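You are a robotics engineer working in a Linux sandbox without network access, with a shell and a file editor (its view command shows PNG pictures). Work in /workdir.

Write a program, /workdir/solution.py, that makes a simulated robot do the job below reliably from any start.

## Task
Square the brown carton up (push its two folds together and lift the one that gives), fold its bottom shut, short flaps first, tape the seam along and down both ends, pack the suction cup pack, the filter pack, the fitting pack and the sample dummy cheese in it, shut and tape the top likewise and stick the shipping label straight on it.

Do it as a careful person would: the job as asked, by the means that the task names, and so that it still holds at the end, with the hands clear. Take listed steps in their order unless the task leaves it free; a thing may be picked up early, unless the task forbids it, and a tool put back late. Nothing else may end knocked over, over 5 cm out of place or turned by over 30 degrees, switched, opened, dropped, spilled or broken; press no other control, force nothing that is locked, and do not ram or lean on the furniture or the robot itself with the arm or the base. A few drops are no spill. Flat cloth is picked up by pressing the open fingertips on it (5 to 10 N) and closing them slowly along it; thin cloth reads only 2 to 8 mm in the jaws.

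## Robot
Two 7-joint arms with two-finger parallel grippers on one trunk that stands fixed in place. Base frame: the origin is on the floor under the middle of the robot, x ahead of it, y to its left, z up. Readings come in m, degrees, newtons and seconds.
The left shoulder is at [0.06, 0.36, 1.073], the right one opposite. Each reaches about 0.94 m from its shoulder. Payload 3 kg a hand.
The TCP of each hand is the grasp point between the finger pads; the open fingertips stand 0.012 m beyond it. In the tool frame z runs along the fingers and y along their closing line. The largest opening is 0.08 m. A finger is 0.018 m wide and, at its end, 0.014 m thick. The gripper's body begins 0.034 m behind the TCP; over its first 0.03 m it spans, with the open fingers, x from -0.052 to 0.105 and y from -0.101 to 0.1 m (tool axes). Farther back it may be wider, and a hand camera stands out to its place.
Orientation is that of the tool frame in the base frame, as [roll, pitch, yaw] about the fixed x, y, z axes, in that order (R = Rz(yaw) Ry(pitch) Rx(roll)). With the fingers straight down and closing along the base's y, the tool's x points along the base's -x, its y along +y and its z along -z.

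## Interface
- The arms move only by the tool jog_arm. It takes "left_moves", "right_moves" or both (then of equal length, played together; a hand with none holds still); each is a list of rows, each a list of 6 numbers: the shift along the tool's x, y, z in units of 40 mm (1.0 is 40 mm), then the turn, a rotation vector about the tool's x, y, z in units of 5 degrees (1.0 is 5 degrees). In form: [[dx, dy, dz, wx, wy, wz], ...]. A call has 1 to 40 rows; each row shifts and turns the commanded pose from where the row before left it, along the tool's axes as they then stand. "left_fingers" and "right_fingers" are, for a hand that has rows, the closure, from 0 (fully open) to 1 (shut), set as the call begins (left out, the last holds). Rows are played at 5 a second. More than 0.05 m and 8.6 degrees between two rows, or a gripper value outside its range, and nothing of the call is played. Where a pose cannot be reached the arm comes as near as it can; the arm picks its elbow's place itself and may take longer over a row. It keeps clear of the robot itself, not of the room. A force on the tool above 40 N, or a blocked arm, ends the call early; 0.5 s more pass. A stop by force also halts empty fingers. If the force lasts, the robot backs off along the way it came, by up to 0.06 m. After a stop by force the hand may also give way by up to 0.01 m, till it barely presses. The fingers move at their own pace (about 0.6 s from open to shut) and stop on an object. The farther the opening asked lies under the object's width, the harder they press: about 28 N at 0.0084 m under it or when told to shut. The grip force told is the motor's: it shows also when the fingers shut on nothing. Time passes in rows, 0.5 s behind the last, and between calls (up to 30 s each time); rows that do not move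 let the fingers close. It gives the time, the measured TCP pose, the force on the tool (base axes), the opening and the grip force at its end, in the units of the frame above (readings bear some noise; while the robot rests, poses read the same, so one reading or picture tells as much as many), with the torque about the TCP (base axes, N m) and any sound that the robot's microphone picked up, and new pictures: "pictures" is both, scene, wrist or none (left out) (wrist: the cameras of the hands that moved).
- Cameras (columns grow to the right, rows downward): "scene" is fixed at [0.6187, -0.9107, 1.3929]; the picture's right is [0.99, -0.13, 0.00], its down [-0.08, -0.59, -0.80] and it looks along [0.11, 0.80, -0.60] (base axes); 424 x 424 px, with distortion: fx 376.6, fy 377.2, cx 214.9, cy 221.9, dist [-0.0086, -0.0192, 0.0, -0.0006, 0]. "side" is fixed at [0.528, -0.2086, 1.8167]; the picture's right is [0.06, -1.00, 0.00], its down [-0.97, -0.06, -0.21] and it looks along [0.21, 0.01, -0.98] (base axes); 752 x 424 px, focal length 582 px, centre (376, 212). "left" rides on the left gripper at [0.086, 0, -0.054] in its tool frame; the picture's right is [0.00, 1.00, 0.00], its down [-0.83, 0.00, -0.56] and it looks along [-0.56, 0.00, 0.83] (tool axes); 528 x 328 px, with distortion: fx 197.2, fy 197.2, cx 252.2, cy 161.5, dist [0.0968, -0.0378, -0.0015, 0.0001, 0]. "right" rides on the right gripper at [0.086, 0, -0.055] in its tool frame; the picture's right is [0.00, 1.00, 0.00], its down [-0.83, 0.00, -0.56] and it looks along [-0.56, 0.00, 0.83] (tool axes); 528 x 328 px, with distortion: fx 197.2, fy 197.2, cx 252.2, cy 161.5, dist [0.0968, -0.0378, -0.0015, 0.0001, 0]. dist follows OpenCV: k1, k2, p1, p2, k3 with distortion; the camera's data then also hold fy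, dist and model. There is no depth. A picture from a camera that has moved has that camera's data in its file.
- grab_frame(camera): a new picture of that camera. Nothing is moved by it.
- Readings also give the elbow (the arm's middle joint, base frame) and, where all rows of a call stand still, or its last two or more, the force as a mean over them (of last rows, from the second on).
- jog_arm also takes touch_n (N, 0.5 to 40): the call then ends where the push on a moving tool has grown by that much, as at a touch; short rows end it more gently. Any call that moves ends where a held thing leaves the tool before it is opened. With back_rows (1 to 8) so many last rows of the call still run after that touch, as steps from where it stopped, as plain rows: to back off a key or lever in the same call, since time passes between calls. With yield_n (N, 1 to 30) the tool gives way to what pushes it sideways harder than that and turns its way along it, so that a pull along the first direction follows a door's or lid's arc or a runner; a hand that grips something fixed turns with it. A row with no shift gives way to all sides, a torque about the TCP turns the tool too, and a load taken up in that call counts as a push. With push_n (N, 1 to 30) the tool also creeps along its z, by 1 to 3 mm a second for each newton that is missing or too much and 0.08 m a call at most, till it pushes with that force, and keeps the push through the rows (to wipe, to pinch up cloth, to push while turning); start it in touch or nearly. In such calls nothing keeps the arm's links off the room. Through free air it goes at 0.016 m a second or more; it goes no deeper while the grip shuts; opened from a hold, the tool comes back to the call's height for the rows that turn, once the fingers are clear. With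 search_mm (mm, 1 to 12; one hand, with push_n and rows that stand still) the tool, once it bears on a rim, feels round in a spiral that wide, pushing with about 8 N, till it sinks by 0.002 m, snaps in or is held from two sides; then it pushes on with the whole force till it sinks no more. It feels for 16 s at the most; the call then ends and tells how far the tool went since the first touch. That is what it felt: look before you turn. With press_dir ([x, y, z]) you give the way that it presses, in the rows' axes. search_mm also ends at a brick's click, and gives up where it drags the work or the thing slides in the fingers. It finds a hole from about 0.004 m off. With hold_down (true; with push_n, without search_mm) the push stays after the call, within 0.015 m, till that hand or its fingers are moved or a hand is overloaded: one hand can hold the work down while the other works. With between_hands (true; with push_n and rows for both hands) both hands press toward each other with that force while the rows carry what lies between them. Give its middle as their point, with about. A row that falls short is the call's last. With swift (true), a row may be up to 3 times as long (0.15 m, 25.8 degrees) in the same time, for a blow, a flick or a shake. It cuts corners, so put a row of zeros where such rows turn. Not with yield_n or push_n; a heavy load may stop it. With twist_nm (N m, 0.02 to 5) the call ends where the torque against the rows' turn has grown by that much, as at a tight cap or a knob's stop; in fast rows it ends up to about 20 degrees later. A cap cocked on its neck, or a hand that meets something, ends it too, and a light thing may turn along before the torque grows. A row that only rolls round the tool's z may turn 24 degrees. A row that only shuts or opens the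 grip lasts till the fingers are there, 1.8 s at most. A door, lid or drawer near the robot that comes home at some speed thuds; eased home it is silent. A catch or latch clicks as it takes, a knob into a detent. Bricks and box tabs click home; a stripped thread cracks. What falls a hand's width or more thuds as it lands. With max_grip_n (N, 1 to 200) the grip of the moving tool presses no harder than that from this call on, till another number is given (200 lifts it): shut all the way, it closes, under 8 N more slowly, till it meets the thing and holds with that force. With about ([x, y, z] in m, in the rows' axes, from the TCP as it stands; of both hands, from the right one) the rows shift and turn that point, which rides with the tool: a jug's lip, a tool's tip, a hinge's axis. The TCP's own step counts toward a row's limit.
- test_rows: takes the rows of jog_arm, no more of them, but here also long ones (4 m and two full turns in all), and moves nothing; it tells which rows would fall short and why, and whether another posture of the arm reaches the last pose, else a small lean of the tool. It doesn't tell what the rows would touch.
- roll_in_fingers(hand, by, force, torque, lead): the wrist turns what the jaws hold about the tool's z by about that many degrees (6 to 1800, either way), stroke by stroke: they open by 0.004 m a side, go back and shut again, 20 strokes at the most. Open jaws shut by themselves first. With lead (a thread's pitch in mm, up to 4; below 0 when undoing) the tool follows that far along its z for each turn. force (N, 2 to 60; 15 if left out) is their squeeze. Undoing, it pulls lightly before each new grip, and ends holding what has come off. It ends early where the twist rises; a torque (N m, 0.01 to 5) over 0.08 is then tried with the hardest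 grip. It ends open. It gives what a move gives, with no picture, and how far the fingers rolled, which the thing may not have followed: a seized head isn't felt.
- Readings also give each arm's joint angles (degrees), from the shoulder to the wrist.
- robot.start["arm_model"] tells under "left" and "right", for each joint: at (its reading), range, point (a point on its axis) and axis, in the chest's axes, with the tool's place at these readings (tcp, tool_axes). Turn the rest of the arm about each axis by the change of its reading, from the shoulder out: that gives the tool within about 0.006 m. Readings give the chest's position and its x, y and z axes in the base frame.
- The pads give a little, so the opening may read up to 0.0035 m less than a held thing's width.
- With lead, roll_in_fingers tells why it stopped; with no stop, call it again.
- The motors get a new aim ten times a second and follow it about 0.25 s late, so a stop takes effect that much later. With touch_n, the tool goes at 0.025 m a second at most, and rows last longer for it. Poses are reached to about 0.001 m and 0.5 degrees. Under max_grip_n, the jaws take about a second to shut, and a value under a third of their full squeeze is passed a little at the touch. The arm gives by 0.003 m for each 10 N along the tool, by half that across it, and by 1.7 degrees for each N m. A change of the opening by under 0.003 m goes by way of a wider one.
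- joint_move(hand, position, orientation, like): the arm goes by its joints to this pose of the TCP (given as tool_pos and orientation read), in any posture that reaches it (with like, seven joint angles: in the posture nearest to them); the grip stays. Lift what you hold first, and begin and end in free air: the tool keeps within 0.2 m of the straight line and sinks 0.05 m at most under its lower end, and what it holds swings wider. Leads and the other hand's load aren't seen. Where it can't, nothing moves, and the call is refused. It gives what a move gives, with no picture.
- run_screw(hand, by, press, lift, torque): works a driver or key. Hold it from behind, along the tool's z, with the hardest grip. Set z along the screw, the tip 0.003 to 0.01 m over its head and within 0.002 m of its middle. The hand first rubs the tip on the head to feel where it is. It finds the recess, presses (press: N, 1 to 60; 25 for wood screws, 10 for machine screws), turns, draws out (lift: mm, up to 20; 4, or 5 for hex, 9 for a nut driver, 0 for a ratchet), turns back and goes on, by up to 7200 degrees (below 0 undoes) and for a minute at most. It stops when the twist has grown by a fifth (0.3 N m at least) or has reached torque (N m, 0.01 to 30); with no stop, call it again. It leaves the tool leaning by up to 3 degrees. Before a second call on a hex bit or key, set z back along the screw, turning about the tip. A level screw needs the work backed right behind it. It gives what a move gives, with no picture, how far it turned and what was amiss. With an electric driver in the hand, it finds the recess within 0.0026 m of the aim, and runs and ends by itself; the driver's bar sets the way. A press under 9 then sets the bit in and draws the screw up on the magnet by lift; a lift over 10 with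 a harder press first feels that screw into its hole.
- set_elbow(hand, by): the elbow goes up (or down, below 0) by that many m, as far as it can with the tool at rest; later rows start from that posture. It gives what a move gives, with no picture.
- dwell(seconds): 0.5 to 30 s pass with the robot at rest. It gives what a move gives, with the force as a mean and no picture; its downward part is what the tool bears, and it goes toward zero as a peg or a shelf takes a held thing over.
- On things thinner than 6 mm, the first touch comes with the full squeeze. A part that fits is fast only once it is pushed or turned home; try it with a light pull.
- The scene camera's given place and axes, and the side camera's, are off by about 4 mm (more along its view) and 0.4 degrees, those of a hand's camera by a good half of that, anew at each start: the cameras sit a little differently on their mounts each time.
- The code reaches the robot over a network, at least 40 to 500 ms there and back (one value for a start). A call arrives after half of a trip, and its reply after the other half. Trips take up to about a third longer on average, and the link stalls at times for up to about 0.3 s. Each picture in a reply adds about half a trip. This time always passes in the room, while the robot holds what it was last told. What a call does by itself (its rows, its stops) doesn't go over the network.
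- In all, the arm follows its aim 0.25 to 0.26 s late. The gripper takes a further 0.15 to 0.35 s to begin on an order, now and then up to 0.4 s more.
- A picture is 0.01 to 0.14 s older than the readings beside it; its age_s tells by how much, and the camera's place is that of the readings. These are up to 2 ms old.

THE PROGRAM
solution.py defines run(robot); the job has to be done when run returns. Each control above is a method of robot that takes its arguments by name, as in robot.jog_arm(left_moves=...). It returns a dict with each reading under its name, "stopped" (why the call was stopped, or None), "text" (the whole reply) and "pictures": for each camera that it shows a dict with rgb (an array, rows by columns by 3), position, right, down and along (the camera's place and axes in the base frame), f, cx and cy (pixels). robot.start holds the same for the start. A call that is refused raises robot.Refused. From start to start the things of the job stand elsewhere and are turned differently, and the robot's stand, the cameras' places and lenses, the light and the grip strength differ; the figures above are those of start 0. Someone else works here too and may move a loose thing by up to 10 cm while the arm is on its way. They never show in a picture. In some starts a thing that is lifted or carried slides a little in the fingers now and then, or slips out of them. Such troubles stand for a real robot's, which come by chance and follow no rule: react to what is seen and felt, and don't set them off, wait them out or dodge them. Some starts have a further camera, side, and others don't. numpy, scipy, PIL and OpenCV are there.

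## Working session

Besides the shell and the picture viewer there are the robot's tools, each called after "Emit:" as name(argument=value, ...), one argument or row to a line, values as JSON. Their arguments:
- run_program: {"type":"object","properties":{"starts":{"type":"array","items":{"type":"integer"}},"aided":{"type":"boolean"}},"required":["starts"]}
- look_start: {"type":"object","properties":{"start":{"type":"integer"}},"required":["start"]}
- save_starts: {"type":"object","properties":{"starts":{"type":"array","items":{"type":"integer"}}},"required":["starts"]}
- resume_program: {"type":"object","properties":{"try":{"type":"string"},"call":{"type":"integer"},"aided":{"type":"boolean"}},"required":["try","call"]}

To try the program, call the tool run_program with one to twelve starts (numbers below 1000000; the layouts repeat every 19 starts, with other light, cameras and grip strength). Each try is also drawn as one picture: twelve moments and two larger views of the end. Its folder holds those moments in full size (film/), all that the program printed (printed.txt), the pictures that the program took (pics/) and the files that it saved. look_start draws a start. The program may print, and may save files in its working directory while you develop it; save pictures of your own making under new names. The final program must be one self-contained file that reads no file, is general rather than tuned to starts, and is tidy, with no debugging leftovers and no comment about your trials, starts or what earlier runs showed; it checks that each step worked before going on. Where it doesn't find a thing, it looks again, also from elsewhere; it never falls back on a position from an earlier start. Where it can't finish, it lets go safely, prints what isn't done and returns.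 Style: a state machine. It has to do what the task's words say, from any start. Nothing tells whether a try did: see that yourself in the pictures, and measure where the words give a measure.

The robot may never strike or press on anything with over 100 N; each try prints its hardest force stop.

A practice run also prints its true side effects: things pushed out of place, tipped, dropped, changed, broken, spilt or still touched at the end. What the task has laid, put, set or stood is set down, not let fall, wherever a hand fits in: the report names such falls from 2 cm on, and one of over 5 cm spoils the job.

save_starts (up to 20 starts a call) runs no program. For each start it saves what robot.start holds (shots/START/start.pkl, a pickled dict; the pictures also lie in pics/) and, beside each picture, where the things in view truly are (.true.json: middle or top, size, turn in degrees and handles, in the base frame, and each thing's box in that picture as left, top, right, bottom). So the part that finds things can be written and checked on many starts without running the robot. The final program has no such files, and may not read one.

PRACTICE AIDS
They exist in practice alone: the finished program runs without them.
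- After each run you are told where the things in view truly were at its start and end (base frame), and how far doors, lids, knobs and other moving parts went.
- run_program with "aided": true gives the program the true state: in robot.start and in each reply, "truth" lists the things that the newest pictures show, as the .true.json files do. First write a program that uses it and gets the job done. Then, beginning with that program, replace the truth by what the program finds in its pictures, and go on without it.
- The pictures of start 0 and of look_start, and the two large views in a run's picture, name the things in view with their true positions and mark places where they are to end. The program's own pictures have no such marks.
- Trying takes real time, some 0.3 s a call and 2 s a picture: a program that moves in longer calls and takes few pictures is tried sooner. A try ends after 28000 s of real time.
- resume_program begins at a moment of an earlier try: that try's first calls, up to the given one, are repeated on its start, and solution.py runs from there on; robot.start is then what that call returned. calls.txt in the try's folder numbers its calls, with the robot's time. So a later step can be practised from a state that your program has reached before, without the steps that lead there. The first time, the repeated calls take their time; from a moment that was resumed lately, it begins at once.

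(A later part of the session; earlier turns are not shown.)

```bash
cd /workdir; cp -r src src_bak_0510; sed -n 1,540p src/p6_job.py
```

```text
# ---------------------------------------------------------------- poses at the carton and with the tape gun
# A standing carton is a Place at the height of its long flaps' hinges, heading along its seam.

def resting(hand, beside=-0.2):
    """Where an idle hand waits while the other one works at y = beside."""
    out = max(0.18 if hand == "left" else 0.6, SIDE[hand] * beside + 0.38)
    return pointing(np.array([0.66, SIDE[hand] * out, 1.07]), X, 105)


def on_flap(hinge, inward, fold, r, way, dip, face=1):
    """Fingertips on a flap's outer (1) or inner (-1) face, r from its hinge, when it is folded in by fold."""
    normal = face * (Z * sin(fold) - inward * cos(fold))
    pose = pointing(hinge + r * (inward * sin(fold) + Z * cos(fold)), way, dip)
    return pose.shifted(normal * (0.002 + 0.009 * abs(normal @ pose.R[:, 0])))


def on_long_flap(box, hand, a, fold, r, dip, face=1):
    inward = -SIDE[hand] * box.across
    return on_flap(box.at(a, SIDE[hand] * 0.076), inward, fold, r, inward, dip, face)


def long_flap_way(box, hand):
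    """The poses in which a hand folds its long flap in from outside."""
    stages = [(-66, 0.056, 48), (-40, 0.056, 44), (-20, 0.056, 40), (0, 0.056, 38), (20, 0.053, 38),
              (40, 0.052, 38), (60, 0.05, 38), (75, 0.05, 38), (90, 0.05, 38)]
    return [on_long_flap(box, hand, 0.02 if hand == "left" else 0.04, *stage) for stage in stages]


def on_short_flap(box, hand, fold, r):
    """The left hand works on the near short flap and the right one on the far one."""
    inward, dip = SIDE[hand] * box.along, 45 if hand == "left" else 90
    return on_flap(box.at(-SIDE[hand] * 0.103, 0, -0.004), inward, fold, r, box.along, dip)


def on_wall(box, hand, half, dip, roll=0.0):
    """Open fingertips on the middle of a long wall, the carton being rolled about the line between the hands."""
    middle, inward = box.at(0, 0, -0.047), -SIDE[hand] * box.across
    pose = pointing(middle - inward * (half + 0.009 * abs(sin(dip))), inward, dip)
    return pose.turned(rot(box.across, roll), middle)


def on_label(box, hand, a, h):
    """Fingertips over the label's place on the shut carton; the left hand leans to get that far."""
    pose = pointing(box.at(a, LABEL_ASIDE, h), -box.along, 75)
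    return pose if hand == "right" else pose.turned(rot(box.along, -25), pose.tip).up(0.005)


def on_handle(middle, to_head, side, tilt):
    """The hand on the gun's handle, coming from that side of the gun and tilted toward its head."""
    return Pose(middle + 0.026 * to_head, frame(to_head * sin(tilt) - side * cos(tilt), -to_head))


def on_lying_gun(gun, tilt=22):
    return on_handle(gun.at(0, 0, 0.029), gun.along, Z, tilt)


def on_gun(roller, way, lean, tilt, length):
    """The hand that holds the gun's roller at this place, the gun leaning ahead in the way it is drawn."""
    to_head, to_roll = -Z * cos(lean) - way * sin(lean), Z * sin(lean) - way * cos(lean)
    return on_handle(roller - length * to_head + 0.033 * to_roll, to_head, np.cross(to_head, to_roll), tilt)


# ---------------------------------------------------------------- the job

class Job:
    """The state machine. Each state does one step, checks it and returns the next state."""

    TABLE_GUESS = 0.74
    WIDTH, FLOOR = 0.153, 0.008
    GUN_WEIGHT = 4.0
    ROLLER_PUSH = 6.0
    TAPE_LEG = {False: 0.048, True: 0.043}
    RIM = {False: 0.172, True: 0.098}
    # After a setback in a state: the state to go on with, how often, and the hands that let go for it.
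    RETRIES = {"survey": ("survey", 1, HANDS), "clear_room": ("clear_room", 6, HANDS),
               "lay_straight": ("lay_straight", 3, HANDS), "square_up": ("lay_straight", 3, HANDS),
               "true_up": ("true_up", 3, HANDS), "spread_flaps": ("see_again", 3, HANDS),
               "fold_short_flaps": ("see_again", 3, HANDS), "fold_left_flap": ("see_again", 3, HANDS),
               "fold_right_flap": ("fold_right_flap", 3, ["right"]), "hold_flaps": ("see_again", 3, HANDS),
               "take_gun": ("take_gun", 5, ["right"]), "aim_gun": ("return_gun", 3, []),
               "tape_far_half": ("shift_hold", 2, []), "shift_hold": ("tape_near_half", 2, []),
               "tape_near_half": ("cut_tape", 2, []), "cut_tape": ("cut_tape", 4, []),
               "return_gun": ("return_gun", 4, []), "check_tape": ("see_again", 2, HANDS),
               "turn_over": ("see_again", 2, HANDS), "pack": ("check_packed", 8, HANDS),
               "check_packed": ("check_packed", 2, HANDS), "take_label": ("take_label", 3, HANDS),
               "lay_label": ("take_label", 2, HANDS), "press_label": ("check_label", 1, HANDS),
               "taping": ("return_gun", 3, ["left"]), "fetch_gun": ("fetch_gun", 3, HANDS)}
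    TAPING = ("tape_far_half", "shift_hold", "tape_near_half", "cut_tape")

    def __init__(self, robot):
        self.robot, self.arms = robot, Arms(robot)
        self.table, self.mount, self.wood = self.TABLE_GUESS, {}, {}
        self.cruise = 1.08
        self.site = self.spot = self.sheet_spot = self.lying = None
        self.box, self.skew, self.flaps, self.upright = None, 0.0, "up", False
        self.gun_home, self.gun_tilt, self.gun_length, self.roller_height = None, 0.0, 0.0, 0.0
        self.load, self.labeller, self.dragged, self.packed = None, None, None, []
        self.tries, self.setbacks = Counter(), Counter()
        self.undone = dict.fromkeys(["square the carton up", "shut and tape its bottom",
                                     *("pack the " + item.name for item in ITEMS),
                                     "shut and tape its top", "stick the label on"])

    def run(self):
        state = self.survey
        while state:
            self.tries[state.__name__] += 1
            try:
                state = state()
            except Exception as setback:
                print(f"{state.__name__}: {setback}")
                state = self.recover(state.__name__)
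        print("Not done: " + "; ".join(self.undone) if self.undone else "The job is done.")

    def done(self, step):
        self.undone.pop(step, None)

    # ------------------------------------------------------------ after a setback

    def recover(self, name):
        """Frees the hands and gives the state to go on with, or None to give up."""
        if name in self.TAPING and not (self.holds("right") and self.setbacks[name] < self.RETRIES[name][1]):
            name = "taping"
        self.setbacks[name] += 1
        following, limit, hands = self.RETRIES.get(name, (None, 0, HANDS))
        go_on = self.setbacks[name] <= limit
        if not go_on and name in ("take_gun", "return_gun", "fetch_gun") and self.flaps == "taped":
            following, hands, go_on = "check_tape", HANDS, True
        for hand in reversed(hands if go_on else HANDS):
            for step in (self.put_back, self.open_and_rise, self.stand_by):
                try:
                    self.arms.true_up(hand)
                    step(hand)
                except (Setback, self.robot.Refused) as setback:
                    print(f"while letting go: {setback}")
        if "left" in hands and self.flaps == "shut":
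            self.flaps = "ajar"
        return getattr(self, following) if go_on else None

    def holds(self, hand):
        return bool(self.load) and self.load.hand == hand and self.arms.width(hand) > 0.6 * self.load.width

    def put_back(self, hand):
        """Sets down what the hand still holds: where it came from or, if it is the carton, straight below."""
        arms, pose = self.arms, self.arms.aim[hand]
        if self.holds(hand) and self.load.pose is None:
            arms.go(hand, pose.up(-0.05), touch_n=2.5, step=0.004)
        elif self.holds(hand):
            if norm((pose.p - self.load.pose.p)[:2]) > 0.02:
                arms.go(hand, arms.within_reach(hand, pose.up(0.1)))
                self.travel(**{hand: self.load.pose.up(0.04)})
            self.set_down(self.load)
        if self.load and self.load.hand == hand:
            self.load = None

    def open_and_rise(self, hand):
        arms, pose = self.arms, self.arms.aim[hand]
        arms.grip(hand, max(1 - (arms.width(hand) + 0.02) / OPENING, 0), max_grip_n=200)
        if pose.p[2] < self.cruise:
            arms.go(hand, arms.within_reach(hand, pose.shifted(0.015 * Z - 0.04 * pose.R[:, 2])), step=0.015)

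    def see_again(self):
        """Looks for the carton anew and takes the work on its flaps up where it broke off."""
        self.see_box()
        states = {"up": self.spread_flaps, "ajar": self.fold_right_flap, "taped": self.turn_over}
        return states.get(self.flaps, self.fold_short_flaps)

    # ------------------------------------------------------------ moving about and looking

    def travel(self, lf=None, rf=None, **goals):
        """Takes hands up, across above everything on the table and down to these poses."""
        arms, ways = self.arms, {}
        for hand, goal in goals.items():
            over = [pose.at_height(max(pose.p[2], self.cruise)) for pose in (arms.aim[hand], goal)]
            ways[hand] = [arms.within_reach(hand, pose) for pose in over] + [goal]
        arms.move(**ways, lf=lf, rf=rf, step=0.046, turn=8.1)
        arms.true_up(*goals)

    def stand_by(self, *hands, beside=-0.2):
        """Takes idle hands aside, well clear of work at y = beside, and out of a wound posture."""
        arms, goals = self.arms, {}
        for hand in hands:
            here, rest = arms.aim[hand].p, resting(hand, beside)
            if here[2] < rest.p[2] - 0.01 or SIDE[hand] * (rest.p[1] - here[1]) > 0.02:
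                goals[hand] = rest
        stuck = False
        try:
            if goals:
                self.travel(**goals)
        except Setback:
            stuck = True
            if any(arms.pose(hand).p[2] < self.cruise - 0.02 for hand in goals):
                raise
        for hand in hands:
            if arms.wound(hand) or stuck and hand in goals:
                arms.swing_to(hand, resting(hand, beside))

    def reach_in(self, force=6, **goals):
        """The last bit of an approach, which nothing may stop."""
        stopped = self.arms.move(**goals, touch_n=force, step=0.005)
        if stopped and max(norm(self.arms.pose(hand).p - goal.p) for hand, goal in goals.items()) > 0.004:
            raise Setback("a hand met something on its way in")

    def look(self, hand):
        """A picture from a hand's camera. The first one, with the fingers open, also calibrates it."""
        picture, tool = self.robot.grab_frame(camera=hand)["pictures"][hand], self.arms.pose(hand)
        if hand not in self.mount:
            self.mount[hand] = Shot(picture, tool).find_mount(Shot(self.robot.start["pictures"][hand], tool))
            self.wood[hand] = Shot(picture, tool).wood(self.table)
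        return Shot(picture, tool, self.mount[hand]).balance(self.wood[hand])

    def look_from(self, hand, x, y, z=1.07, way=X):
        pose = self.arms.within_reach(hand, pointing(np.array([x, y, z]), way, 105))
        self.travel(**{hand: pose, hand[0] + "f": 0})
        return self.look(hand)

    def search(self, name, find, views, shots=()):
        """What find sees in these pictures, or else from one of these views (hand, x, y)."""
        found = find(shots) if shots else None
        for hand, x, y in views:
            if found is None:
                self.stand_by(OTHER[hand], beside=y)
                found = find([self.look_from(hand, x, y)])
        if found is None:
            raise Setback(f"the {name} is not to be seen")
        return found

    def on_table(self, x, y):
        return np.array([x, y, self.table])

    def see_item(self, item, shots=()):
        return self.search(item.name, lambda s: item.find(s, self.on_table(0.72, 0.05), (0.22, 0.33)),
                           [("left", 0.66, 0.16), ("left", 0.74, 0.05), ("right", 0.7, -0.1), ("left", 0.6, 0.28),
                            ("right", 0.66, -0.35)], shots)

    def see_sheet(self, shots=()):
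        return self.search("flat carton", lambda s: FLAT_CARTON.find(s, self.on_table(0.72, -0.3), (0.16, 0.2)),
                           [("right", 0.66, -0.28), ("right", 0.72, -0.36), ("right", 0.6, -0.2)], shots)

    def see_gun(self):
        """The tape gun, if it lies ready to be taken; else None. The left hand may be holding flaps."""
        views = [(*self.site.gun.at(0.05)[:2], self.table + 0.24), (0.66, -0.6), (0.72, -0.52), (0.68, -0.72)]
        for view in views:
            gun = find_gun([self.look_from("right", *view)], self.on_table(0.78, -0.58), (0.22, 0.28))
            if gun:
                return gun if self.lies_ready(gun) else None
        return None

    def lies_ready(self, gun):
        clear = self.box.p[1] - max(gun.p[1], gun.at(0.128)[1]) > 0.19 and gun.p[0] > 0.56
        return clear and abs(wrap(gun.yaw)) < 50 and self.arms.slack("right", on_lying_gun(gun).up(0.11)) > 0

    def see_fallen_gun(self):
        """Looks beside and behind the carton for the gun, and then from nearer. Gives its place and its face."""
        box, shots, found = self.box, [], None
        corners = [box.at(*k) for k in product((-0.112, 0.112), (-0.082, 0.082), (0.006, self.table - box.p[2]))]
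        views = [(0.68, -0.58, 1.07, X), (0.78, box.p[1] - 0.12, 1.07, X), (0.8, box.p[1] - 0.1, 1.07, Y),
                 (0.62, box.p[1] - 0.2, 1.07, X), (0.78, box.p[1] + 0.02, 1.07, X)]
        while views:
            shots.append(self.look_from("right", *views.pop(0)))
            shots[-1].hide(corners)
            first_sight, found = not found, find_fallen_gun(shots, self.on_table(0.74, -0.42), (0.26, 0.42))
            if found and first_sight:
                views = [(*(found[0].at(0.06) + 0.02 * X)[:2], 1.05, X)]
        if not found:
            raise Setback("the tape gun is not to be seen")
        return found

    def see_label(self, shots=()):
        return self.search("label", lambda s: LABEL.find(s, self.on_table(0.88, 0.05), (0.13, 0.25)),
                           [("left", 0.74, 0.1), ("right", 0.74, -0.1), ("left", 0.74, 0.22)], shots)

    def locate_box(self, shot):
        """Takes the standing carton's place from this picture, looking farther afield if it isn't plain nearby."""
        for reach, least in ((0.03 if self.flaps == "up" else 0.018, 0.46), (0.11, 0.35)):
            box, skew = find_box(shot, self.box, self.skew, self.flaps, reach)
            if box.score > least:
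                self.box, self.skew = box, skew
                return True
        return False

    def see_box(self, way=X):
        """Looks down at the standing carton and gives the picture."""
        self.stand_by("left", beside=self.box.p[1])
        for aside, above in ((0.0, 0.17), (-0.05, 0.22)):
            shot = self.look_from("right", *self.box.at(0, aside, above), way)
            if self.locate_box(shot):
                return shot
        raise Setback("the carton is not to be seen")

    # ------------------------------------------------------------ making room

    def survey(self):
        arms = self.arms
        arms.move(**{hand: arms.aim[hand].at_height(self.cruise) for hand in HANDS}, lf=0, rf=0)
        for hand in reversed(HANDS):
            arms.swing_to(hand, resting(hand))
        right, left = self.look("right"), self.look("left")
        middle = self.look_from("right", 0.66, -0.25)
        self.feel_table(self.see_sheet([middle]))
        items = {item: self.see_item(item, [left, middle]) for item in ITEMS}
        gun = self.search("tape gun", lambda shots: find_gun(shots, self.on_table(0.78, -0.6), (0.2, 0.24)),
                          [("right", 0.72, -0.52), ("right", 0.68, -0.72)], [right])
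        self.site = Site(arms, self.table, [left, middle, right], items, self.see_sheet([middle]), gun,
                         self.see_label([left, middle]))
        self.spot, self.sheet_spot = self.site.work_spot(), self.site.squaring_spot()
        self.cruise = self.table + 0.2
        return self.clear_room

    def feel_table(self, sheet):
        """Finds the table's height by touching the flat carton."""
        pose = pointing(sheet.at(0, 0, 0.013), sheet.across, 90)
        self.travel(right=self.arms.within_reach("right", pose.up(0.03)))
        if not self.arms.go("right", self.arms.aim["right"].up(-0.06), touch_n=3, step=0.005):
            raise Setback("the table is not to be felt")
        self.table = self.arms.pose("right").tip[2] - 0.013
        self.arms.go("right", self.arms.aim["right"].up(0.1))

    def clear_room(self):
        """Moves one item that is in the way of the carton, or that the carton would shut in."""
        site = self.site
        sweep = [block(place, (-0.19, 0.19), (-0.134, 0.134), 2) for place in site.slide_route(self.sheet_spot)[1:]]
        zone = site.work_zone(self.spot, self.sheet_spot) + sweep
        in_way = [item for item, place in site.items.items()
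                  if min(solid.gap(footprint(place, *item.spans)).min() for solid in zone) < -0.004]
        shut_in = [item for item in ITEMS
                   if item not in in_way and self.tries[item.name] < 2 and site.shut_in(item, self.spot)]
        plans = (lambda item: site.carry(item, self.spot, zone + site.sheet(), site.sheet(), False),
                 lambda item: site.slide(item, site.sheet(), site.sheet(), item in in_way))
        for plan in plans if self.tries["clear_room"] < 16 else ():
            for item in in_way + shut_in:
                move = plan(item)
                if move:
                    self.shift_item(item, *move, site.sheet())
                    return self.clear_room
        if in_way:
            raise Setback(f"the {in_way[0].name} can't be moved out of the way")
        return self.lay_straight

    def hover(self, item, grip):
        """Looks at an item from just above a grip. Gives the grip put right, or None if the item has moved."""
        hand, old, size = grip.hand, self.site.items[item], item.size
        self.stand_by(OTHER[hand], beside=grip.pose.p[1])
        self.travel(**{hand: grip.pose.up(0.09), hand[0] + "f": 0})
        new = self.site.items[item] = item.find([self.look(hand)], old.p, (0.13, 0.13)) or self.see_item(item)
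        if norm(new.p - old.p) > 0.012 or abs(wrap(new.yaw - old.yaw, 180)) > 10 or item.size != size:
            return None
        return grip.moved(old, new)

    def pick(self, grip):
        arms, hand = self.arms, grip.hand
        self.travel_down(hand, grip.pose, grip.closure)
        self.reach_in(**{hand: grip.pose})
        self.load = grip
        arms.grip(hand, 1)
        self.check_grip()
        arms.go(hand, grip.pose.up(LIFT), step=0.015)
        self.check_grip()

    def travel_down(self, hand, pose, closure):
        self.arms.go(hand, [self.arms.within_reach(hand, pose.up(0.09)), pose.up(0.032)], closure, step=0.015)

    def check_grip(self):
        hand, _, width = self.load
        if not -0.006 < self.arms.width(hand) - width < 0.004:
            raise Setback(f"the {hand} hand's jaws read {self.arms.width(hand):.3f} m instead of {width:.3f} m")

    def set_down(self, grip):
        """Lowers the load till the table bears it, and lets go."""
        self.arms.go(grip.hand, grip.pose.up(-0.008), touch_n=3, step=0.004)
        self.arms.grip(grip.hand, grip.closure)
        self.load = None

    def shift_item(self, item, grip, goal, solids):
        """Carries or slides an item to a new place and looks where it has come to lie."""
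        arms, hand = self.arms, grip.hand
        end = grip.moved(self.site.items[item], goal)
        self.stand_by(OTHER[hand], beside=end.pose.p[1])
        grip = self.hover(item, grip)
        if grip is None:
            return
        if grip.width:
            low = self.site.low_way(item, grip, goal, solids)
            self.pick(grip)
            if low:
                arms.go(hand, [end.pose.up(LIFT), end.pose.up(0.016)], step=0.025)
            else:
                self.travel(**{hand: end.pose.up(0.016)})
            self.load = end
            self.check_grip()
            self.set_down(end)
        else:
            self.travel_down(hand, grip.pose.up(-0.02), grip.closure)
            if not arms.go(hand, grip.pose.up(-0.025), touch_n=2, step=0.004):
                raise Setback(f"the {item.name} is not to be felt")
            arms.press(hand, 5)
            arms.press(hand, 5, to=arms.aim[hand].shifted(goal.p - self.site.items[item].p), step=0.006)
        self.tries[item.name] += 1
        self.site.items[item] = goal
        arms.go(hand, arms.within_reach(hand, arms.aim[hand].up(0.09)), step=0.02)
        arms.grip(hand, 0)
        self.site.items[item] = item.find([self.look(hand)], goal.p, (0.13, 0.13)) or self.see_item(item)

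    # ------------------------------------------------------------ squaring the carton up

    def lay_straight(self):
        """Slides the flat carton under the fingertips to where both hands get at its folds."""
        arms, site, goal = self.arms, self.site, self.sheet_spot
        self.stand_by("left")
        sheet = site.carton = self.see_sheet([self.look_from("right", *site.carton.p[:2], self.table + 0.23)])
        if norm(sheet.p - goal.p) < 0.014 and abs(sheet.yaw - goal.yaw) < min(2.5 + 0.5 * self.tries["lay_straight"], 6):
            return self.square_up
        if self.tries["lay_straight"] > 12:
            raise Setback("the flat carton doesn't come to lie straight")
        # The fingers slip on the card, so they turn ahead of it by as much as it lagged the last time.
        followed = np.clip((sheet.yaw - self.dragged[0]) / self.dragged[1], 0.35, 0.9) if self.dragged else 0.9
        turn = (goal.yaw - sheet.yaw) / followed
        self.dragged = (sheet.yaw, turn) if abs(turn) > 4 else None
        pose = pointing(sheet.at(0, 0, 0.013), sheet.across, 90)
        self.travel(right=pose.up(0.012))
        if not arms.go("right", pose.up(-0.008), touch_n=3, step=0.004):
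            raise Setback("the flat carton is not to be felt")
        arms.press("right", 10)
        pose = arms.aim["right"]
        way = [pose.turned(rot(Z, (place.yaw - sheet.yaw) / followed), sheet.p).shifted(place.p - sheet.p)
               for place in site.slide_route(goal)]
        arms.press("right", 10, to=way, step=0.01, turn=2.5)
        arms.go("right", arms.aim["right"].up(0.05))
        site.carton = goal
        return self.lay_straight

    def square_up(self):
        """Pushes the two folds together and lifts the right one, till the carton lies open on its front wall."""
        arms, sheet = self.arms, self.site.carton
        u = sheet.along

        def axes(lean):
            return pointing(sheet.p, u, 90 - lean).R

        left, right = Pose(sheet.at(-0.196, 0, 0.015), axes(0)), Pose(sheet.at(0.202, 0, 0.017), axes(-20))
        self.travel(left=left.up(0.025), right=right.up(0.025), lf=0.4, rf=0.4)
        self.reach_in(left=left, right=right)
        arms.press("right", 9, rows=14, toward=-u)
        left, right = arms.pose("left"), arms.pose("right")
        if abs((right.p - left.p) @ u - 0.3805) > 0.008:
            raise Setback("the fingers are not at the carton's folds")
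        fold = at_height(left.p + 0.0095 * u, self.table + 0.005)
        offsets = left.R.T @ (left.p - fold), right.R.T @ (right.p - fold - 0.36 * u)

        def both(shear, lift, left_lean, right_lean, shift):
            """The carton opened by shear, standing on its lowest fold with its front wall raised by lift."""
            low = fold + (0.21 + shift) * u
            ends = low + 0.21 * (Z * sin(lift) - u * cos(lift)), low + 0.15 * (u * cos(shear - lift) + Z * sin(shear - lift))
            squeeze = 0.0015 * unit(ends[1] - ends[0])
            return [Pose(end + side * squeeze + axes(lean) @ offset, axes(lean))
                    for end, side, lean, offset in zip(ends, (1, -1), (left_lean, -right_lean), offsets)]

        opening = [(10, 0, 0, 20), (20, 0, 0, 16), (30, 0, 0, 12), (40, 2, 3, 10), (50, 10, 10, 10), (60, 18, 16, 12),
                   (75, 28, 22, 15), (90, 35, 28, 18), (105, 38, 34, 18), (118, 40, 40, 18)]
        easing = [(105, 38, 36, 15), (95, 30, 32, 12), (86, 21, 29, 12), (78, 13, 27, 12), (72, 7, 25, 12)]
        steps = [both(*row, 0.001 * max(row[0] - 40, 0)) for row in opening] + [both(*row, 0.078) for row in easing]
        for part in (steps[:5], steps[5:]):
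            arms.move(*zip(*part), step=0.008, turn=3)
            if part[0] is steps[0] and (arms.force("right") - arms.force("left")) @ u < 3:
                raise Setback("the carton has slipped from between the hands")
        left, right = steps[-1]
        arms.move(left=left.shifted(-0.012 * u), right=right.shifted(0.025 * u), step=0.004)
        self.cruise = self.table + 0.25
        self.lying = Place(at_height(fold + 0.183 * u, self.table), sheet.yaw)
        return self.stand_up

    def stand_up(self):
        """Takes the opened carton by its upper bottom flap and stands it on its top flaps."""
        arms, lying = self.arms, self.lying
        u, v = lying.along, lying.across
        grip = Pose(lying.at(0.002, -0.107, 0.138), rot(Z, -22) @ frame(v, -u))
        self.travel(right=resting("right"), left=grip.shifted(-0.05 * v), lf=0.3)
        self.reach_in(left=grip)
        self.load = Grip("left", None, 0.003)
        arms.grip("left", 1)
        self.check_card("left")
        end = self.spot.at(-0.034, 0.068)
        way = [grip.up(0.015)]
        for f in np.linspace(0.1, 1, 10):
            tip, turn = 90 * min(f / 0.7, 1), max(f - 0.3, 0) / 0.7
            middle = grip.p + f * (end - grip.p)
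            height = self.table + 0.231 * sin(tip) + 0.137 * cos(tip) + 0.015
            way.append(Pose(at_height(middle, height), rot(Z, -turn * lying.yaw) @ rot(-u, tip) @ grip.R))
        arms.go("left", way, step=0.015, turn=4)
        self.check_card("left")
        arms.go("left", way[-1].up(-0.022), touch_n=2.5, step=0.003)
        arms.grip("left", 0.5)
        self.load = None
        arms.go("left", arms.aim["left"].shifted(-0.05 * arms.aim["left"].R[:, 2]))
        self.cruise = self.table + 0.31
        self.box, self.skew = Place(self.spot.at(0.015, 0, self.RIM[False]), 0.0), -27.0
        return self.true_up

    def check_card(self, hand):
        if not 0.0015 < self.arms.width(hand) < 0.0065:
            raise Setback(f"the {hand} hand doesn't hold a flap")

    def true_up(self):
        """Pinches both long flaps and shears the standing carton till it stays square, at its spot."""
        arms, spot = self.arms, self.spot
        self.see_box()
        box, shear = self.box, self.skew
        if abs(shear) < 3.5 and norm((box.p - spot.p)[:2]) < 0.012 and abs(box.yaw) < 4:
            self.done("square the carton up")
            return self.spread_flaps
        if self.tries["true_up"] > 7:
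            raise Setback("the carton doesn't stay square")

        def pinches(place, skew, lift=0.0):
            half = self.WIDTH / 2 * heading(place.yaw + 90 + skew)
            left = pointing(place.at(-0.076, 0, 0.05 + lift) + half, place.along, 66)
            return left, pointing(place.at(0.08, 0, 0.05 + lift) - half, -place.along, 92)

        def sheared(skew, lift=0.005):
            return pinches(Place(at_height(spot.p, box.p[2]) - self.WIDTH / 2 * max(sin(skew), 0) * X, 0.0), skew, lift)

        left, right = pinches(box, shear)
        self.travel(left=arms.within_reach("left", left.up(0.045)), right=right.up(0.045), lf=0.55, rf=0.55)
        self.reach_in(left=left, right=right, force=3)
        arms.move(left=[left] * 4, right=[right] * 4, lf=1, rf=1)
        for hand in HANDS:
            self.check_card(hand)
        beyond = 44 if shear < -9 else np.clip(-3 * shear, -12, 16) if abs(shear) > 3 else 0
        arms.move(*zip(pinches(box, shear, 0.005), *map(sheared, np.linspace(shear, beyond, 9))), step=0.01, turn=3)
        arms.wait(12)
        arms.move(*zip(*map(sheared, np.linspace(beyond, 1, 7)), sheared(1, -0.001)), step=0.01, turn=3)
        arms.move(*([pose] * 4 for pose in sheared(1, -0.001)), lf=0.65, rf=0.65)
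        arms.move(*(arms.within_reach(hand, pose) for hand, pose in zip(HANDS, sheared(1, 0.05))), step=0.015)
        self.box, self.skew = Place(at_height(spot.p, box.p[2]), 0.0), 0.0
        return self.true_up

    # ------------------------------------------------------------ shutting the flaps

    def spread_flaps(self):
```

```bash
cd /workdir; sed -n 540,1067p src/p6_job.py
```

```text
    def spread_flaps(self):
        """Bends both long flaps outward, out of the way of the hands."""
        arms, box = self.arms, self.box
        stages = ((20, 60), (-10, 62), (-40, 66), (-65, 72), (-90, 80), (-112, 85))
        left, right = ([on_long_flap(box, hand, -0.015, fold, 0.058, dip, -1) for fold, dip in stages] for hand in HANDS)
        self.travel(left=arms.within_reach("left", left[0].up(0.035)), right=right[0].up(0.035), lf=0.4, rf=0.4)
        self.reach_in(left=left[0], right=right[0], force=8)
        arms.move(left, right, step=0.01)
        if min(arms.force(hand)[2] for hand in HANDS) < 2:
            raise Setback("a long flap was missed")
        self.flaps = "spread"
        arms.move(left=arms.within_reach("left", left[-1].up(0.08)), right=right[-1].up(0.08), step=0.02)
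        return self.pack if self.upright else self.fold_short_flaps

    def fold_short_flaps(self):
        """Folds both short flaps in, as far beyond level as there is room for, so that they stay down."""
        arms, box = self.arms, self.box
        stages = [(-15, 0.052), (10, 0.05), (35, 0.045), (60, 0.04), (85, 0.036)]
        stages += [(103, 0.035)] if self.upright else [(105, 0.033), (118, 0.032)]
        left, right = ([on_short_flap(box, hand, *stage) for stage in stages] for hand in HANDS)
        before = left[0].shifted(-0.02 * box.along)
        self.stand_by(*HANDS)
        self.travel(left=before, lf=0.3)
        self.travel(right=right[0].up(0.035), rf=0.3)
        self.reach_in(left=left[0], right=right[0], force=4)
        self.flaps = "folding"
        arms.move(left[:5], right[:5], step=0.007, turn=4)
        arms.move(left[5:], right[5:], step=0.005, turn=4, touch_n=10)
        arms.wait(8 if self.upright else 2)
        if min(arms.force(hand)[2] for hand in HANDS) < 1.5:
            raise Setback("a short flap was missed")
        arms.move(left[-2:2:-1], right[-2:2:-1], step=0.012)
        arms.go("right", right[0].up(0.03), step=0.012)
        self.stand_by("right")
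        arms.go("left", before, step=0.012)
        return self.fold_left_flap

    def fold_left_flap(self):
        """The right hand holds both short flaps down while the left hand folds its long flap over them."""
        arms, box = self.arms, self.box
        way = long_flap_way(box, "left")
        holder = pointing(box.at(0, -0.045, -0.009), box.across, 90)
        self.travel(left=way[0].shifted(0.035 * box.across), right=holder.up(0.065), lf=0.7, rf=0)
        stopped = arms.go("right", holder, touch_n=18, step=0.005)
        if arms.pose("right").tip[2] > box.p[2] if stopped else arms.force("right")[2] < 1.5:
            raise Setback("the short flaps are not under the fingers")
        self.fold_down("left", way)
        arms.go("right", holder.up(0.08))
        return self.fold_right_flap

    def fold_right_flap(self):
        arms, box = self.arms, self.box
        way, left = long_flap_way(box, "right"), long_flap_way(box, "left")
        beside = way[0].shifted(-0.035 * box.across)
        arms.go("right", [beside.up(0.08), beside], 0)
        self.fold_down("right", way)
        left_holds, self.flaps = self.flaps == "folding", "ajar"
        if left_holds:
            arms.go("left", [*left[-3:3:-1], left[4].up(0.06)], step=0.018)
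        return self.hold_flaps

    def fold_down(self, hand, way):
        self.arms.go(hand, way[:5], 0.7, step=0.012)
        if self.arms.go(hand, way[5:], touch_n=16, step=0.005) or self.arms.force(hand)[2] < 2:
            raise Setback(f"the {hand} flap doesn't fold down")

    def hold_flaps(self):
        """The left hand holds both long flaps down at the near end, which frees the right hand."""
        arms, box = self.arms, self.box
        straddle = pointing(box.at(-0.082, 0, 0.006), box.along, 60)
        arc = ((0.022, 0.085), (0.022, 0.042), (0.014, 0.034), (0.0064, 0.024), (0.0016, 0.012), (0, 0.004))
        way = [straddle.shifted(aside * box.across + above * Z) for aside, above in arc]
        arms.go("left", way[0], 0.3, step=0.025)
        arms.go("left", way[1:], step=0.012)
        arms.press("left", 15, rows=12, hold_down=True)
        if abs(arms.pose("left").tip[2] - box.p[2] - 0.006) > 0.005:
            raise Setback("the long flaps don't go down level")
        self.flaps = "shut"
        view = pointing(box.at(0.04, 0, 0.14), box.across, 105)
        arms.go("right", [arms.aim["right"].shifted(0.05 * Z - 0.03 * box.across), view], 0)
        if not self.locate_box(self.look("right")):
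            raise Setback("the shut carton is not to be seen")
        return self.take_gun

    # ------------------------------------------------------------ taping

    def take_gun(self):
        arms = self.arms
        for _ in range(4):
            old, gun = self.site.gun, self.see_gun()
            if gun is None:
                return self.fetch_gun
            self.site.gun = gun
            if norm(gun.p - old.p) < 0.02:
                break
        self.gun_home = self.gun_home or gun
        self.gun_tilt, self.gun_length = 41.0, 0.235
        grip = on_lying_gun(gun)
        self.travel_down("right", grip, 0.3)
        self.reach_in(right=grip)
        self.load = Grip("right", grip, 0.023)
        arms.grip("right", 1)
        self.check_grip()
        self.undone.setdefault("put the tape gun back")
        arms.go("right", grip.up(0.11), step=0.012)
        arms.true_up("right")
        self.load = self.load._replace(pose=on_lying_gun(self.gun_home, 28))
        self.check_grip()
        return self.return_gun if self.flaps == "taped" else self.aim_gun

    def roller(self, a, h, lean):
        """The right hand's pose with the gun's roller over the seam, a from its middle and h above the rim."""
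        return on_gun(self.box.at(a, 0, h), -self.box.along, lean, self.gun_tilt, self.gun_length)

    def roller_offset(self):
        """The roller's place in the tool's axes."""
        model = self.roller(0, 0, 0)
        return model.R.T @ (self.box.p - model.p)

    def roller_place(self):
        """Where the roller is by the hand's readings: how far along the seam and how far above the rim."""
        hand = self.arms.pose("right")
        offset = hand.p + hand.R @ self.roller_offset() - self.box.p
        return offset @ self.box.along, offset[2]

    def gun_beside(self, a):
        """Two poses of the upright gun to the right of the carton: just above the table and just above the rim."""
        return [self.roller(a, h, 12).shifted(-0.15 * self.box.across) for h in (self.table + 0.06 - self.box.p[2], 0.04)]

    def swing_gun(self, start, goal):
        """Poses that turn the gun from start to goal while its head goes straight and so stays near the table."""
        offset, way = self.roller_offset(), []
        for f in np.linspace(0.125, 1, 8):
            R = self.arms.between("right", start, goal, f).R
            head = (1 - f) * (start.p + start.R @ offset) + f * (goal.p + goal.R @ offset)
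            way.append(self.arms.within_reach("right", Pose(head - R @ offset, R)))
        return way

    def roller_touch(self, a, h, lean, force):
        """Goes toward this place of the roller till it touches, and tells where that is."""
        if not self.arms.go("right", self.roller(a, h, lean), touch_n=force, step=0.003):
            raise Setback("the tape gun's roller has missed the carton")
        return self.roller_place()

    def aim_gun(self):
        """Brings the roller in line with the seam, as the left hand's camera sees it, and against the far end."""
        arms, box, roller = self.arms, self.box, self.roller
        low, high = self.gun_beside(0.07)
        way = [*self.swing_gun(arms.aim["right"], low), high, roller(0.1, 0.04, 12), roller(0.135, 0.03, 12)]
        arms.go("right", way, step=0.03, turn=7)
        for _ in range(4):
            aside = find_roller(self.look("left"), box.at(0.135, 0, 0.03), box.across)
            if aside is None or abs(aside) < 0.0025:
                break
            self.gun_tilt += np.degrees(aside / 0.209)
            arms.go("right", [roller(0.135, 0.03, 12)] * 2, turn=3)
        self.check_grip()
        if aside is None or abs(aside) > 0.005:
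            raise Setback("the tape gun's roller is not to be seen over the seam")
        depth = self.TAPE_LEG[self.upright]
        arms.go("right", [roller(0.135, -0.01, 10), roller(0.133, -depth, 4), roller(0.133, -depth, 4)], step=0.015)
        arms.heard.clear()
        self.box = Place(box.at(self.roller_touch(0.102, -depth, 4, 2)[0] - 0.1205), box.yaw)
        self.roller_height = 0.012
        return self.tape_far_half

    def roll_on_end(self, end, height, first_push, turn=0):
        """Rolls up or down the far (1) or near (-1) end to this height, and gives the roller's place there."""
        arms, box, start = self.arms, self.box, self.arms.aim["right"]
        a, h = self.roller_place()
        roller, inward, shift = box.at(a, 0, h), -end * box.along, np.zeros(3)
        # Under load the gun turns in the jaws, so the hand presses in the way that leaves the roller where it is.
        way = np.cross(box.across, roller - start.p)
        for rolled in (0, 0, 0, 0, 0.25, 0.5, 0.75, 1):
            push = -arms.force("right") @ inward
            if rolled or push < first_push:
                step = np.clip(0.0015 * (self.ROLLER_PUSH - push), -0.008, 0.0035)
                shift += step * (way / (way @ inward) if 1.5 < push < 9 else inward)
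                pose = start.turned(rot(box.across, -turn * rolled), roller).shifted(shift).up(rolled * (height - h))
                arms.go("right", [pose] * 4, step=0.005, turn=2)
        return box.at(a, 0, height)

    def roll(self, stations):
        """Rolls along the seam through these (place, lean), keeping the roller's push steady."""
        for a, lean in stations:
            self.arms.go("right", [self.roller(a, self.roller_height, lean)] * 4, step=0.008, turn=3)
            push = self.arms.force("right")[2] + self.GUN_WEIGHT
            self.roller_height += np.clip((push - 7.5) / 3500, -0.002, 0.002)
            if not self.holds("right"):
                raise Setback("the tape gun has slipped out")

    def tape_runs(self):
        """Whether tape has been heard to unroll since it was last heard to snap."""
        return [sound for sound in self.arms.heard if sound in ("rip", "snap")][-1:] == ["rip"]

    def tape_far_half(self):
        """Draws the tape up the far end, round the edge and along the seam as far as the left hand allows."""
        arms = self.arms
        self.roll_on_end(1, -0.007, 5.3)
        arms.go("right", [self.roller(0.133, -0.007, 12)] * 2, step=0.008, turn=3)
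        arms.true_up("right")
        way = [(0.122, 0.004), (0.118, 0.015), (0.108, 0.02), (0.099, 0.02)]
        arms.go("right", [self.roller(a, h, 12) for a, h in way], step=0.005)
        self.gun_length += (self.roller_touch(0.099, 0.002, 12, 3)[1] - 0.0135) / cos(12)
        self.roll([(0.106, 12), (0.085, 12), (0.06, 12), (0.038, 12)])
        return self.shift_hold

    def shift_hold(self):
        """The left hand makes way for the gun and holds its flap from the side."""
        arms, box = self.arms, self.box
        beside = pointing(box.at(0, 0.058, 0.004), -box.across, 55)
        arms.true_up("left")
        lifted = arms.aim["left"].up(0.04)
        arms.go("left", [lifted, lifted.shifted(0.02 * Z + 0.12 * box.across - 0.03 * box.along),
                         beside.shifted(0.05 * (Z + box.across))])
        arms.true_up("left")
        arms.go("left", beside.up(0.008), step=0.02)
        arms.press("left", 15, hold_down=True)
        return self.tape_near_half

    def tape_near_half(self):
        self.roll([(0.015, 18), (-0.015, 27), (-0.045, 37), (-0.07, 45), (-0.09, 52), (-0.103, 55)])
        return self.cut_tape

    def cut_tape(self):
        """Takes the tape round the near edge and down the near end, and tips the gun till its blade cuts."""
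        arms, box, roller = self.arms, self.box, self.roller
        arc = [roller(-0.109 - 0.017 * sin(k), self.roller_height - 0.01 + 0.017 * cos(k), 55) for k in (20, 55, 90)]
        if arms.go("right", arc + [roller(-0.127, -0.011, 55)], touch_n=12, step=0.005):
            self.roller_height += 0.004
            raise Setback("the tape gun has caught on the carton's edge")
        self.roller_touch(-0.1, -0.011, 55, 2)
        pivot = self.roll_on_end(-1, -self.TAPE_LEG[self.upright], 2.5, 6)
        for turn in (6, 6, 4, 3, 3, 3):
            if self.tape_runs():
                tipped = arms.aim["right"].turned(rot(box.across, turn), pivot)
                arms.press("right", self.ROLLER_PUSH, toward=box.along, to=[tipped] * 3, step=0.006, turn=2)
        arms.go("right", arms.aim["right"].shifted(-0.04 * box.along), step=0.01)
        arms.true_up("right")
        if self.tape_runs():
            arms.go("right", [roller(-0.145, 0.03, 50), roller(-0.112, 0.025, 55)], step=0.012)
            raise Setback("the tape was not heard to snap")
        self.flaps = "taped"
        arms.true_up("left")
        lifted = arms.aim["left"].shifted(0.06 * Z + 0.03 * box.across)
        arms.move(left=[lifted, lifted.shifted(0.06 * Z + 0.12 * box.across)],
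                  right=[roller(-0.155, 0.0, 36), roller(-0.14, 0.06, 26)], step=0.025, turn=6)
        return self.return_gun

    def return_gun(self):
        """Lays the tape gun down where it was found, and looks whether it lies there."""
        arms, home = self.arms, self.gun_home
        arms.true_up("right")
        if self.holds("right"):
            rest, here, way = self.load.pose, arms.aim["right"], []
            if here.p[1] > self.box.p[1] - 0.12:
                low, high = self.gun_beside(0.0)
                here, way = low, [arms.within_reach("right", here.at_height(max(here.p[2], high.p[2]))), high, low]
            arms.go("right", way + self.swing_gun(here, rest.up(0.09)), step=0.03, turn=7)
            arms.go("right", rest.up(-0.006), touch_n=10, step=0.005)
            if arms.pose("right").p[2] - rest.p[2] > 0.02:
                raise Setback("the tape gun doesn't come down on the table")
            arms.grip("right", 0.3)
            arms.go("right", arms.aim["right"].up(0.1), step=0.025)
        self.load, self.site.gun = None, home
        gun = self.see_gun()
        if gun is None:
            return self.fetch_gun
        self.site.gun = gun
        astray = norm(gun.at(0.1) - home.at(0.1)) > 0.035 or abs(gun.yaw - home.yaw) > 20
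        if not astray:
            self.done("put the tape gun back")
        if self.flaps == "shut" or self.flaps == "taped" and astray and self.tries["take_gun"] < 8:
            return self.take_gun
        return self.check_tape if self.flaps == "taped" else self.see_again

    def fetch_gun(self):
        """Looks for a tape gun that has fallen, and takes one step toward having it lie ready."""
        if self.tries["fetch_gun"] > 12:
            raise Setback("the tape gun doesn't come to lie ready")
        if self.flaps == "shut":
            self.open_and_rise("left")
            self.flaps = "ajar"
        self.see_box()
        gun, face = self.see_fallen_gun()
        self.site.gun, site = gun, copy(self.site)
        if face > 0 and self.lies_ready(gun):
            return self.take_gun if self.flaps == "taped" else self.fold_right_flap
        site.gun = None
        solids = site.loose() + [block(self.box, (-0.11, 0.11), (-0.08, 0.08), self.box.p[2] + 0.03)]
        goal = self.on_table(max(0.72, site.edge + 0.16), self.box.p[1] - 0.36)
        turn = norm(gun.at(0.09) - goal) < 0.17 and site.gun_turn(gun, face, goal, solids)
        if turn:
            self.turn_gun(gun, *turn)
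        else:
            aside = max((gun.across, -gun.across), key=lambda way: site.gap(gun.at(0.13, 0, 0.02) + 0.1 * way, solids))
            self.slide_gun(*site.gun_slide(gun, face, goal, solids), aside)
        return self.fetch_gun

    def slide_gun(self, grip, way, aside):
        """Presses on the gun's head and draws it along the way or, if it stands on edge, tips it over to this side."""
        arms = self.arms
        self.travel(right=way[-1].up(0.1), rf=grip.closure)
        arms.go("right", [arms.within_reach("right", pose.up(0.09)) for pose in way[::-1]], step=0.02)
        if not arms.go("right", grip.pose.up(-0.025), touch_n=3, step=0.005):
            raise Setback("the tape gun's head is not to be felt")
        touch = arms.aim["right"]
        if touch.p[2] - grip.pose.p[2] > 0.022:
            arms.press("right", 5, to=arms.within_reach("right", touch.shifted(0.06 * aside)), step=0.005)
        else:
            arms.press("right", 10)
            arms.press("right", 10, to=[pose.at_height(arms.aim["right"].p[2]) for pose in way[1:]], step=0.012)
        arms.go("right", arms.within_reach("right", arms.aim["right"].up(0.09)), step=0.02)

    def turn_gun(self, gun, grip, goal, end):
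        """Lets the gun hang from a light pinch, turns it and lays it down over its head, with its hub up."""
        arms = self.arms
        self.travel(right=arms.within_reach("right", grip.pose.up(0.09)), rf=grip.closure)
        self.reach_in(right=grip.pose)
        self.load = grip._replace(pose=None)
        arms.go("right", [grip.pose] * 7, 1, max_grip_n=14)
        way = [Pose(gun.at(0.08, 0, 0.33), frame(-Z, grip.pose.R[:, 0])), Pose(goal.at(0.11, 0, 0.33), end.R)]
        arms.go("right", [arms.within_reach("right", pose) for pose in way], step=0.02, turn=6)
        if not arms.go("right", arms.aim["right"].up(-0.08), touch_n=2, step=0.004):
            raise Setback("the tape gun doesn't hang from the fingers")
        arc = [arms.aim["right"].shifted(-0.28 * (sin(k) * goal.along + (1 - cos(k)) * Z)) for k in (10, 20, 30)]
        arms.press("right", 2, to=arc, step=0.008)
        arms.go("right", [arc[-1].shifted(-0.06 * (goal.along + Z)), end.up(0.03)], step=0.012)
        arms.go("right", end.up(-0.004), touch_n=6, step=0.004)
        arms.grip("right", grip.closure, max_grip_n=200)
        self.load = None
        arms.go("right", arms.aim["right"].up(0.1), step=0.025)

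    def check_tape(self):
        """Looks at the seam from above and at both ends."""
        arms = self.arms
        contrasts = list(tape_contrast(self.see_box(), self.box, [(a, 0.002) for a in np.linspace(-0.095, 0.095, 11)]))
        for end in (-1, 1):
            view = pointing(self.box.at(0.095 * end, 0, 0.04), -end * self.box.along, 90)
            arms.go("right", [arms.within_reach("right", view.up(0.04)), view])
            contrasts += list(tape_contrast(self.look("right"), self.box, [(0.108 * end, -h) for h in (0.009, 0.028)]))
            arms.go("right", arms.within_reach("right", view.up(0.06)))
        if min(contrasts) < 0.2:
            self.flaps = "ajar"
            raise Setback("tape is missing from the seam or from an end")
        self.done("shut and tape its top" if self.upright else "shut and tape its bottom")
        return self.take_label if self.upright else self.turn_over

    def turn_over(self):
        """Lifts the carton between both hands, turns it end over end and sets it on its taped bottom."""
        arms, box = self.arms, self.box

        def both(half, dip, roll=0.0, lift=0.0, homeward=0.0):
            place = Place(box.p + homeward * at_height(self.spot.p - box.p, 0), (1 - homeward) * box.yaw)
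            return [on_wall(place, hand, half, dip, roll).up(lift) for hand in HANDS]

        left, right = both(0.097, 40)
        self.travel(left=left, right=right, lf=0, rf=0)
        if not arms.move(*both(0.07, 40), touch_n=5, step=0.004):
            raise Setback("the carton is not between the hands")
        spans = [SIDE[hand] * (arms.pose(hand).p - pose.p) @ box.across for hand, pose in zip(HANDS, both(0, 40))]
        half = np.mean(spans) - 0.0025
        if abs(half - 0.0765) > 0.005:
            raise Setback("the hands are not on the carton's walls")
        drop = self.RIM[False] - self.RIM[True] - 0.004
        way = [both(half, 40)] * 2 + [both(half, 40 - 40 * f, 0, 0.1 * f) for f in np.linspace(0.1, 1, 10)]
        way += [both(half, 0, roll, 0.1, roll / 180) for roll in range(15, 181, 15)]
        way += [both(half, -32 * f, 180, 0.1 - (0.085 + drop) * f, 1) for f in np.linspace(0.1, 1, 10)]
        arms.move(*zip(*way), step=0.02, turn=6)
        if (arms.force("left") - arms.force("right")) @ box.across < 2.5:
            raise Setback("the carton has slipped from between the hands")
        arms.move(*both(half, -32, 180, -drop - 0.012, 1), touch_n=2, step=0.003)
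        self.flaps, self.skew, self.upright = "up", 0.0, True
        arms.move(*([arms.aim[hand].shifted(SIDE[hand] * d * Y) for d in (0.02, 0.04)] for hand in HANDS))
        self.cruise = self.table + 0.24
        self.box = Place(self.spot.at(0, 0, self.RIM[True]), 0.0)
        self.stand_by(*HANDS)
        return self.see_again

    # ------------------------------------------------------------ packing

    def berth(self, item):
        """Where an item is to stand in the carton: on the floor, else on the pile that it fills best or the lowest."""
        floor, options = self.table + self.FLOOR, []
        for end in (1, -1):
            place = Place(self.box.at(end * 0.037), self.box.yaw + 90 * (1 - end))
            rim = footprint(place, *item.spans) + item.aside * place.along
            under = [solid for solid in self.packed if solid.place.outside(rim, solid.half).min() < -0.002]
            base, cost = max(under, key=lambda solid: solid.top, default=None), 0
            if base:
                spare = self.box.p[2] - 0.0155 - base.top - item.size[2]
                cost = (spare if spare > 0 else 1 - spare) + 0.5 * (base.place.outside(place.p, base.half) > 0)
            options.append((cost, Place(at_height(place.p, base.top if base else floor), place.yaw)))
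        return min(options, key=lambda option: option[0])[1]

    def pack(self):
        """Brings the next item within the right hand's reach or, once it is, sets it into the carton."""
        arms, site, box = self.arms, self.site, self.box
        if not site.items:
            return self.fold_short_flaps
        if self.tries["pack"] > 30:
            raise Setback("packing makes no headway")
        item, solids = next(iter(site.items)), site.open_box(box)
        grip = site.packing_grip(item, box)
        if grip is None:
            move = site.carry(item, box, solids, solids, True) or site.slide(item, solids, solids)
            if move is None:
                site.items[item] = self.see_item(item)
                raise Setback(f"no hand can get at the {item.name}")
            self.shift_item(item, *move, solids)
            return self.pack
        grip = self.hover(item, grip)
        if grip is None:
            return self.pack
        self.pick(grip)
        berth = self.berth(item)
        pose = pointing(berth.at(0, 0, item.size[2] - item.depth), berth.along, 90)
        self.travel(right=pose.at_height(box.p[2] + 0.125))
        self.check_grip()
        arms.go("right", pose.at_height(box.p[2] + 0.085))
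        stacked = berth.p[2] > self.table + 0.02
        arms.go("right", pose.up(-0.003), touch_n=16 if stacked else 24, step=0.005)
        if arms.pose("right").p[2] - pose.p[2] > (0.012 if stacked else 0.032):
            raise Setback(f"the {item.name} doesn't go down into the carton")
        arms.grip("right", 1 - (grip.width + 0.012) / OPENING)
        self.load = None
        arms.go("right", pose.at_height(box.p[2] + 0.1), step=0.025)
        return self.check_packed

    def check_packed(self):
        """Looks whether the item whose turn it is lies in the carton, and notes the room that it takes there."""
        item = next(iter(self.site.items))
        berth = self.berth(item)
        shot = self.see_box(berth.along)
        floor = at_height(self.box.p, self.table + self.FLOOR)
        place = item.find([shot], at_height(floor, berth.p[2]), (0.085, 0.06)) or item.find([shot], floor, (0.085, 0.06))
        if place or item.glimpsed(shot, level_grid(floor + 0.04 * Z, (0.095, 0.065), 0.003)):
            place = place or berth
            self.packed.append(Solid(place, item.half, place.p[2] + item.size[2]))
            del self.site.items[item]
            self.done("pack the " + item.name)
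        return self.pack

    # ------------------------------------------------------------ the label

    def take_label(self):
        arms, site = self.arms, self.site
        hand, moved = site.label_plan(self.box, 0.018 if self.tries["take_label"] == 1 else 0.004)
        if norm(moved.p - self.box.p) > 0.01:
            self.push_aside(moved)
            return self.take_label
        old = site.label
        self.stand_by(OTHER[hand], beside=old.p[1])
        site.label = self.see_label([self.look_from(hand, old.p[0] - 0.06, old.p[1], self.table + 0.22)])
        if norm(site.label.p - old.p) > 0.02 and self.tries["take_label"] < 8:
            return self.take_label
        grip, way = site.label_grip(hand), site.label.along
        self.travel(**{hand: grip.shifted(-0.035 * way), hand[0] + "f": 0.5})
        self.reach_in(**{hand: grip}, force=4)
        arms.go(hand, [grip] * 6, 1)
        arms.go(hand, grip.shifted(0.07 * Z - 0.04 * way), step=0.006)
        self.labeller = hand
        return self.lay_label

    def push_aside(self, goal):
        self.stand_by("left", beside=goal.p[1])
        self.travel(right=on_wall(self.box, "right", 0.095, 45), rf=0)
        self.arms.go("right", on_wall(goal, "right", 0.075, 45), step=0.008)
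        self.arms.go("right", on_wall(goal, "right", 0.1, 45))
        self.box = goal
        self.see_box()

    def lay_label(self):
        """One hand lays the label's free end on the carton, and the other one's camera sees that it is straight."""
        arms, box, hand = self.arms, self.box, self.labeller
        presser, goal = OTHER[hand], box.at(0.031, LABEL_ASIDE)
        view = on_label(box, presser, 0.07, 0.065)
        lay = Pose(box.at(-0.052, LABEL_ASIDE, 0.036), frame(box.along - Z, SIDE[hand] * box.across))
        self.stand_by(presser, beside=box.p[1])
        self.travel(**{hand: lay.up(0.03)})
        arms.go(hand, lay, step=0.008)
        self.travel(**{presser: arms.within_reach(presser, view), presser[0] + "f": 0})
        for _ in range(3):
            end = LABEL_END.find([self.look(presser)], goal, (0.04, 0.04))
            if end is None:
                shot = self.look_from(presser, *self.site.label.at(-0.08)[:2], self.table + 0.24)
                if LABEL.find([shot], self.site.label.p, (0.03, 0.03)):
                    raise Setback("the label has stayed on its feeder")
                self.travel(**{presser: arms.within_reach(presser, view)})
            if end is None or abs(end.yaw - box.yaw) < 3.5 and norm(end.p - goal) < 0.007:
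                break
            better = lay.turned(rot(Z, box.yaw - end.yaw), end.p).shifted(goal - end.p)
            arms.go(hand, [lay.up(0.025), better.up(0.025), better], step=0.008, turn=4)
            lay = better
        return self.press_label

    def press_label(self):
        """The free hand presses the label's end on, the other one lets go, and the rest is pressed on."""
        arms, box, hand = self.arms, self.box, self.labeller
        presser, lay = OTHER[hand], arms.aim[hand]
        dab = partial(on_label, box, presser)
        arms.go(presser, dab(0.042, 0.025), 0.6 if hand == "left" else 0.95, step=0.015)
        if not arms.go(presser, dab(0.042, -0.01), touch_n=6, step=0.004):
            raise Setback("the carton's top is not to be felt")
        arms.press(presser, 8, rows=5, hold_down=True)
        arms.grip(hand, 0.85)
        arms.go(hand, lay.shifted(-0.04 * box.along), step=0.005)
        arms.go(hand, lay.shifted(-0.05 * box.along + 0.03 * Z + 0.25 * SIDE[hand] * box.across))
        self.stand_by(hand, beside=box.p[1])
        arms.true_up(presser)
        for a in (0.042, 0, -0.04):
            arms.go(presser, [arms.aim[presser].at_height(box.p[2] + 0.04), dab(a, 0.014)], step=0.015)
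            arms.go(presser, dab(a, -0.01), touch_n=8, step=0.003)
        arms.go(presser, arms.aim[presser].up(0.03), step=0.01)
        return self.check_label

    def check_label(self):
        shot = self.see_box()
        self.stand_by(*HANDS, beside=self.box.p[1])
        label = STUCK_LABEL.find([shot], self.box.p, (0.08, 0.06))
        if not label or abs(label.yaw - self.box.yaw) > 6:
            raise Setback("the label is not to be seen straight on the carton")
        self.done("stick the label on")
        return None


def run(robot):
    Job(robot).run()
```

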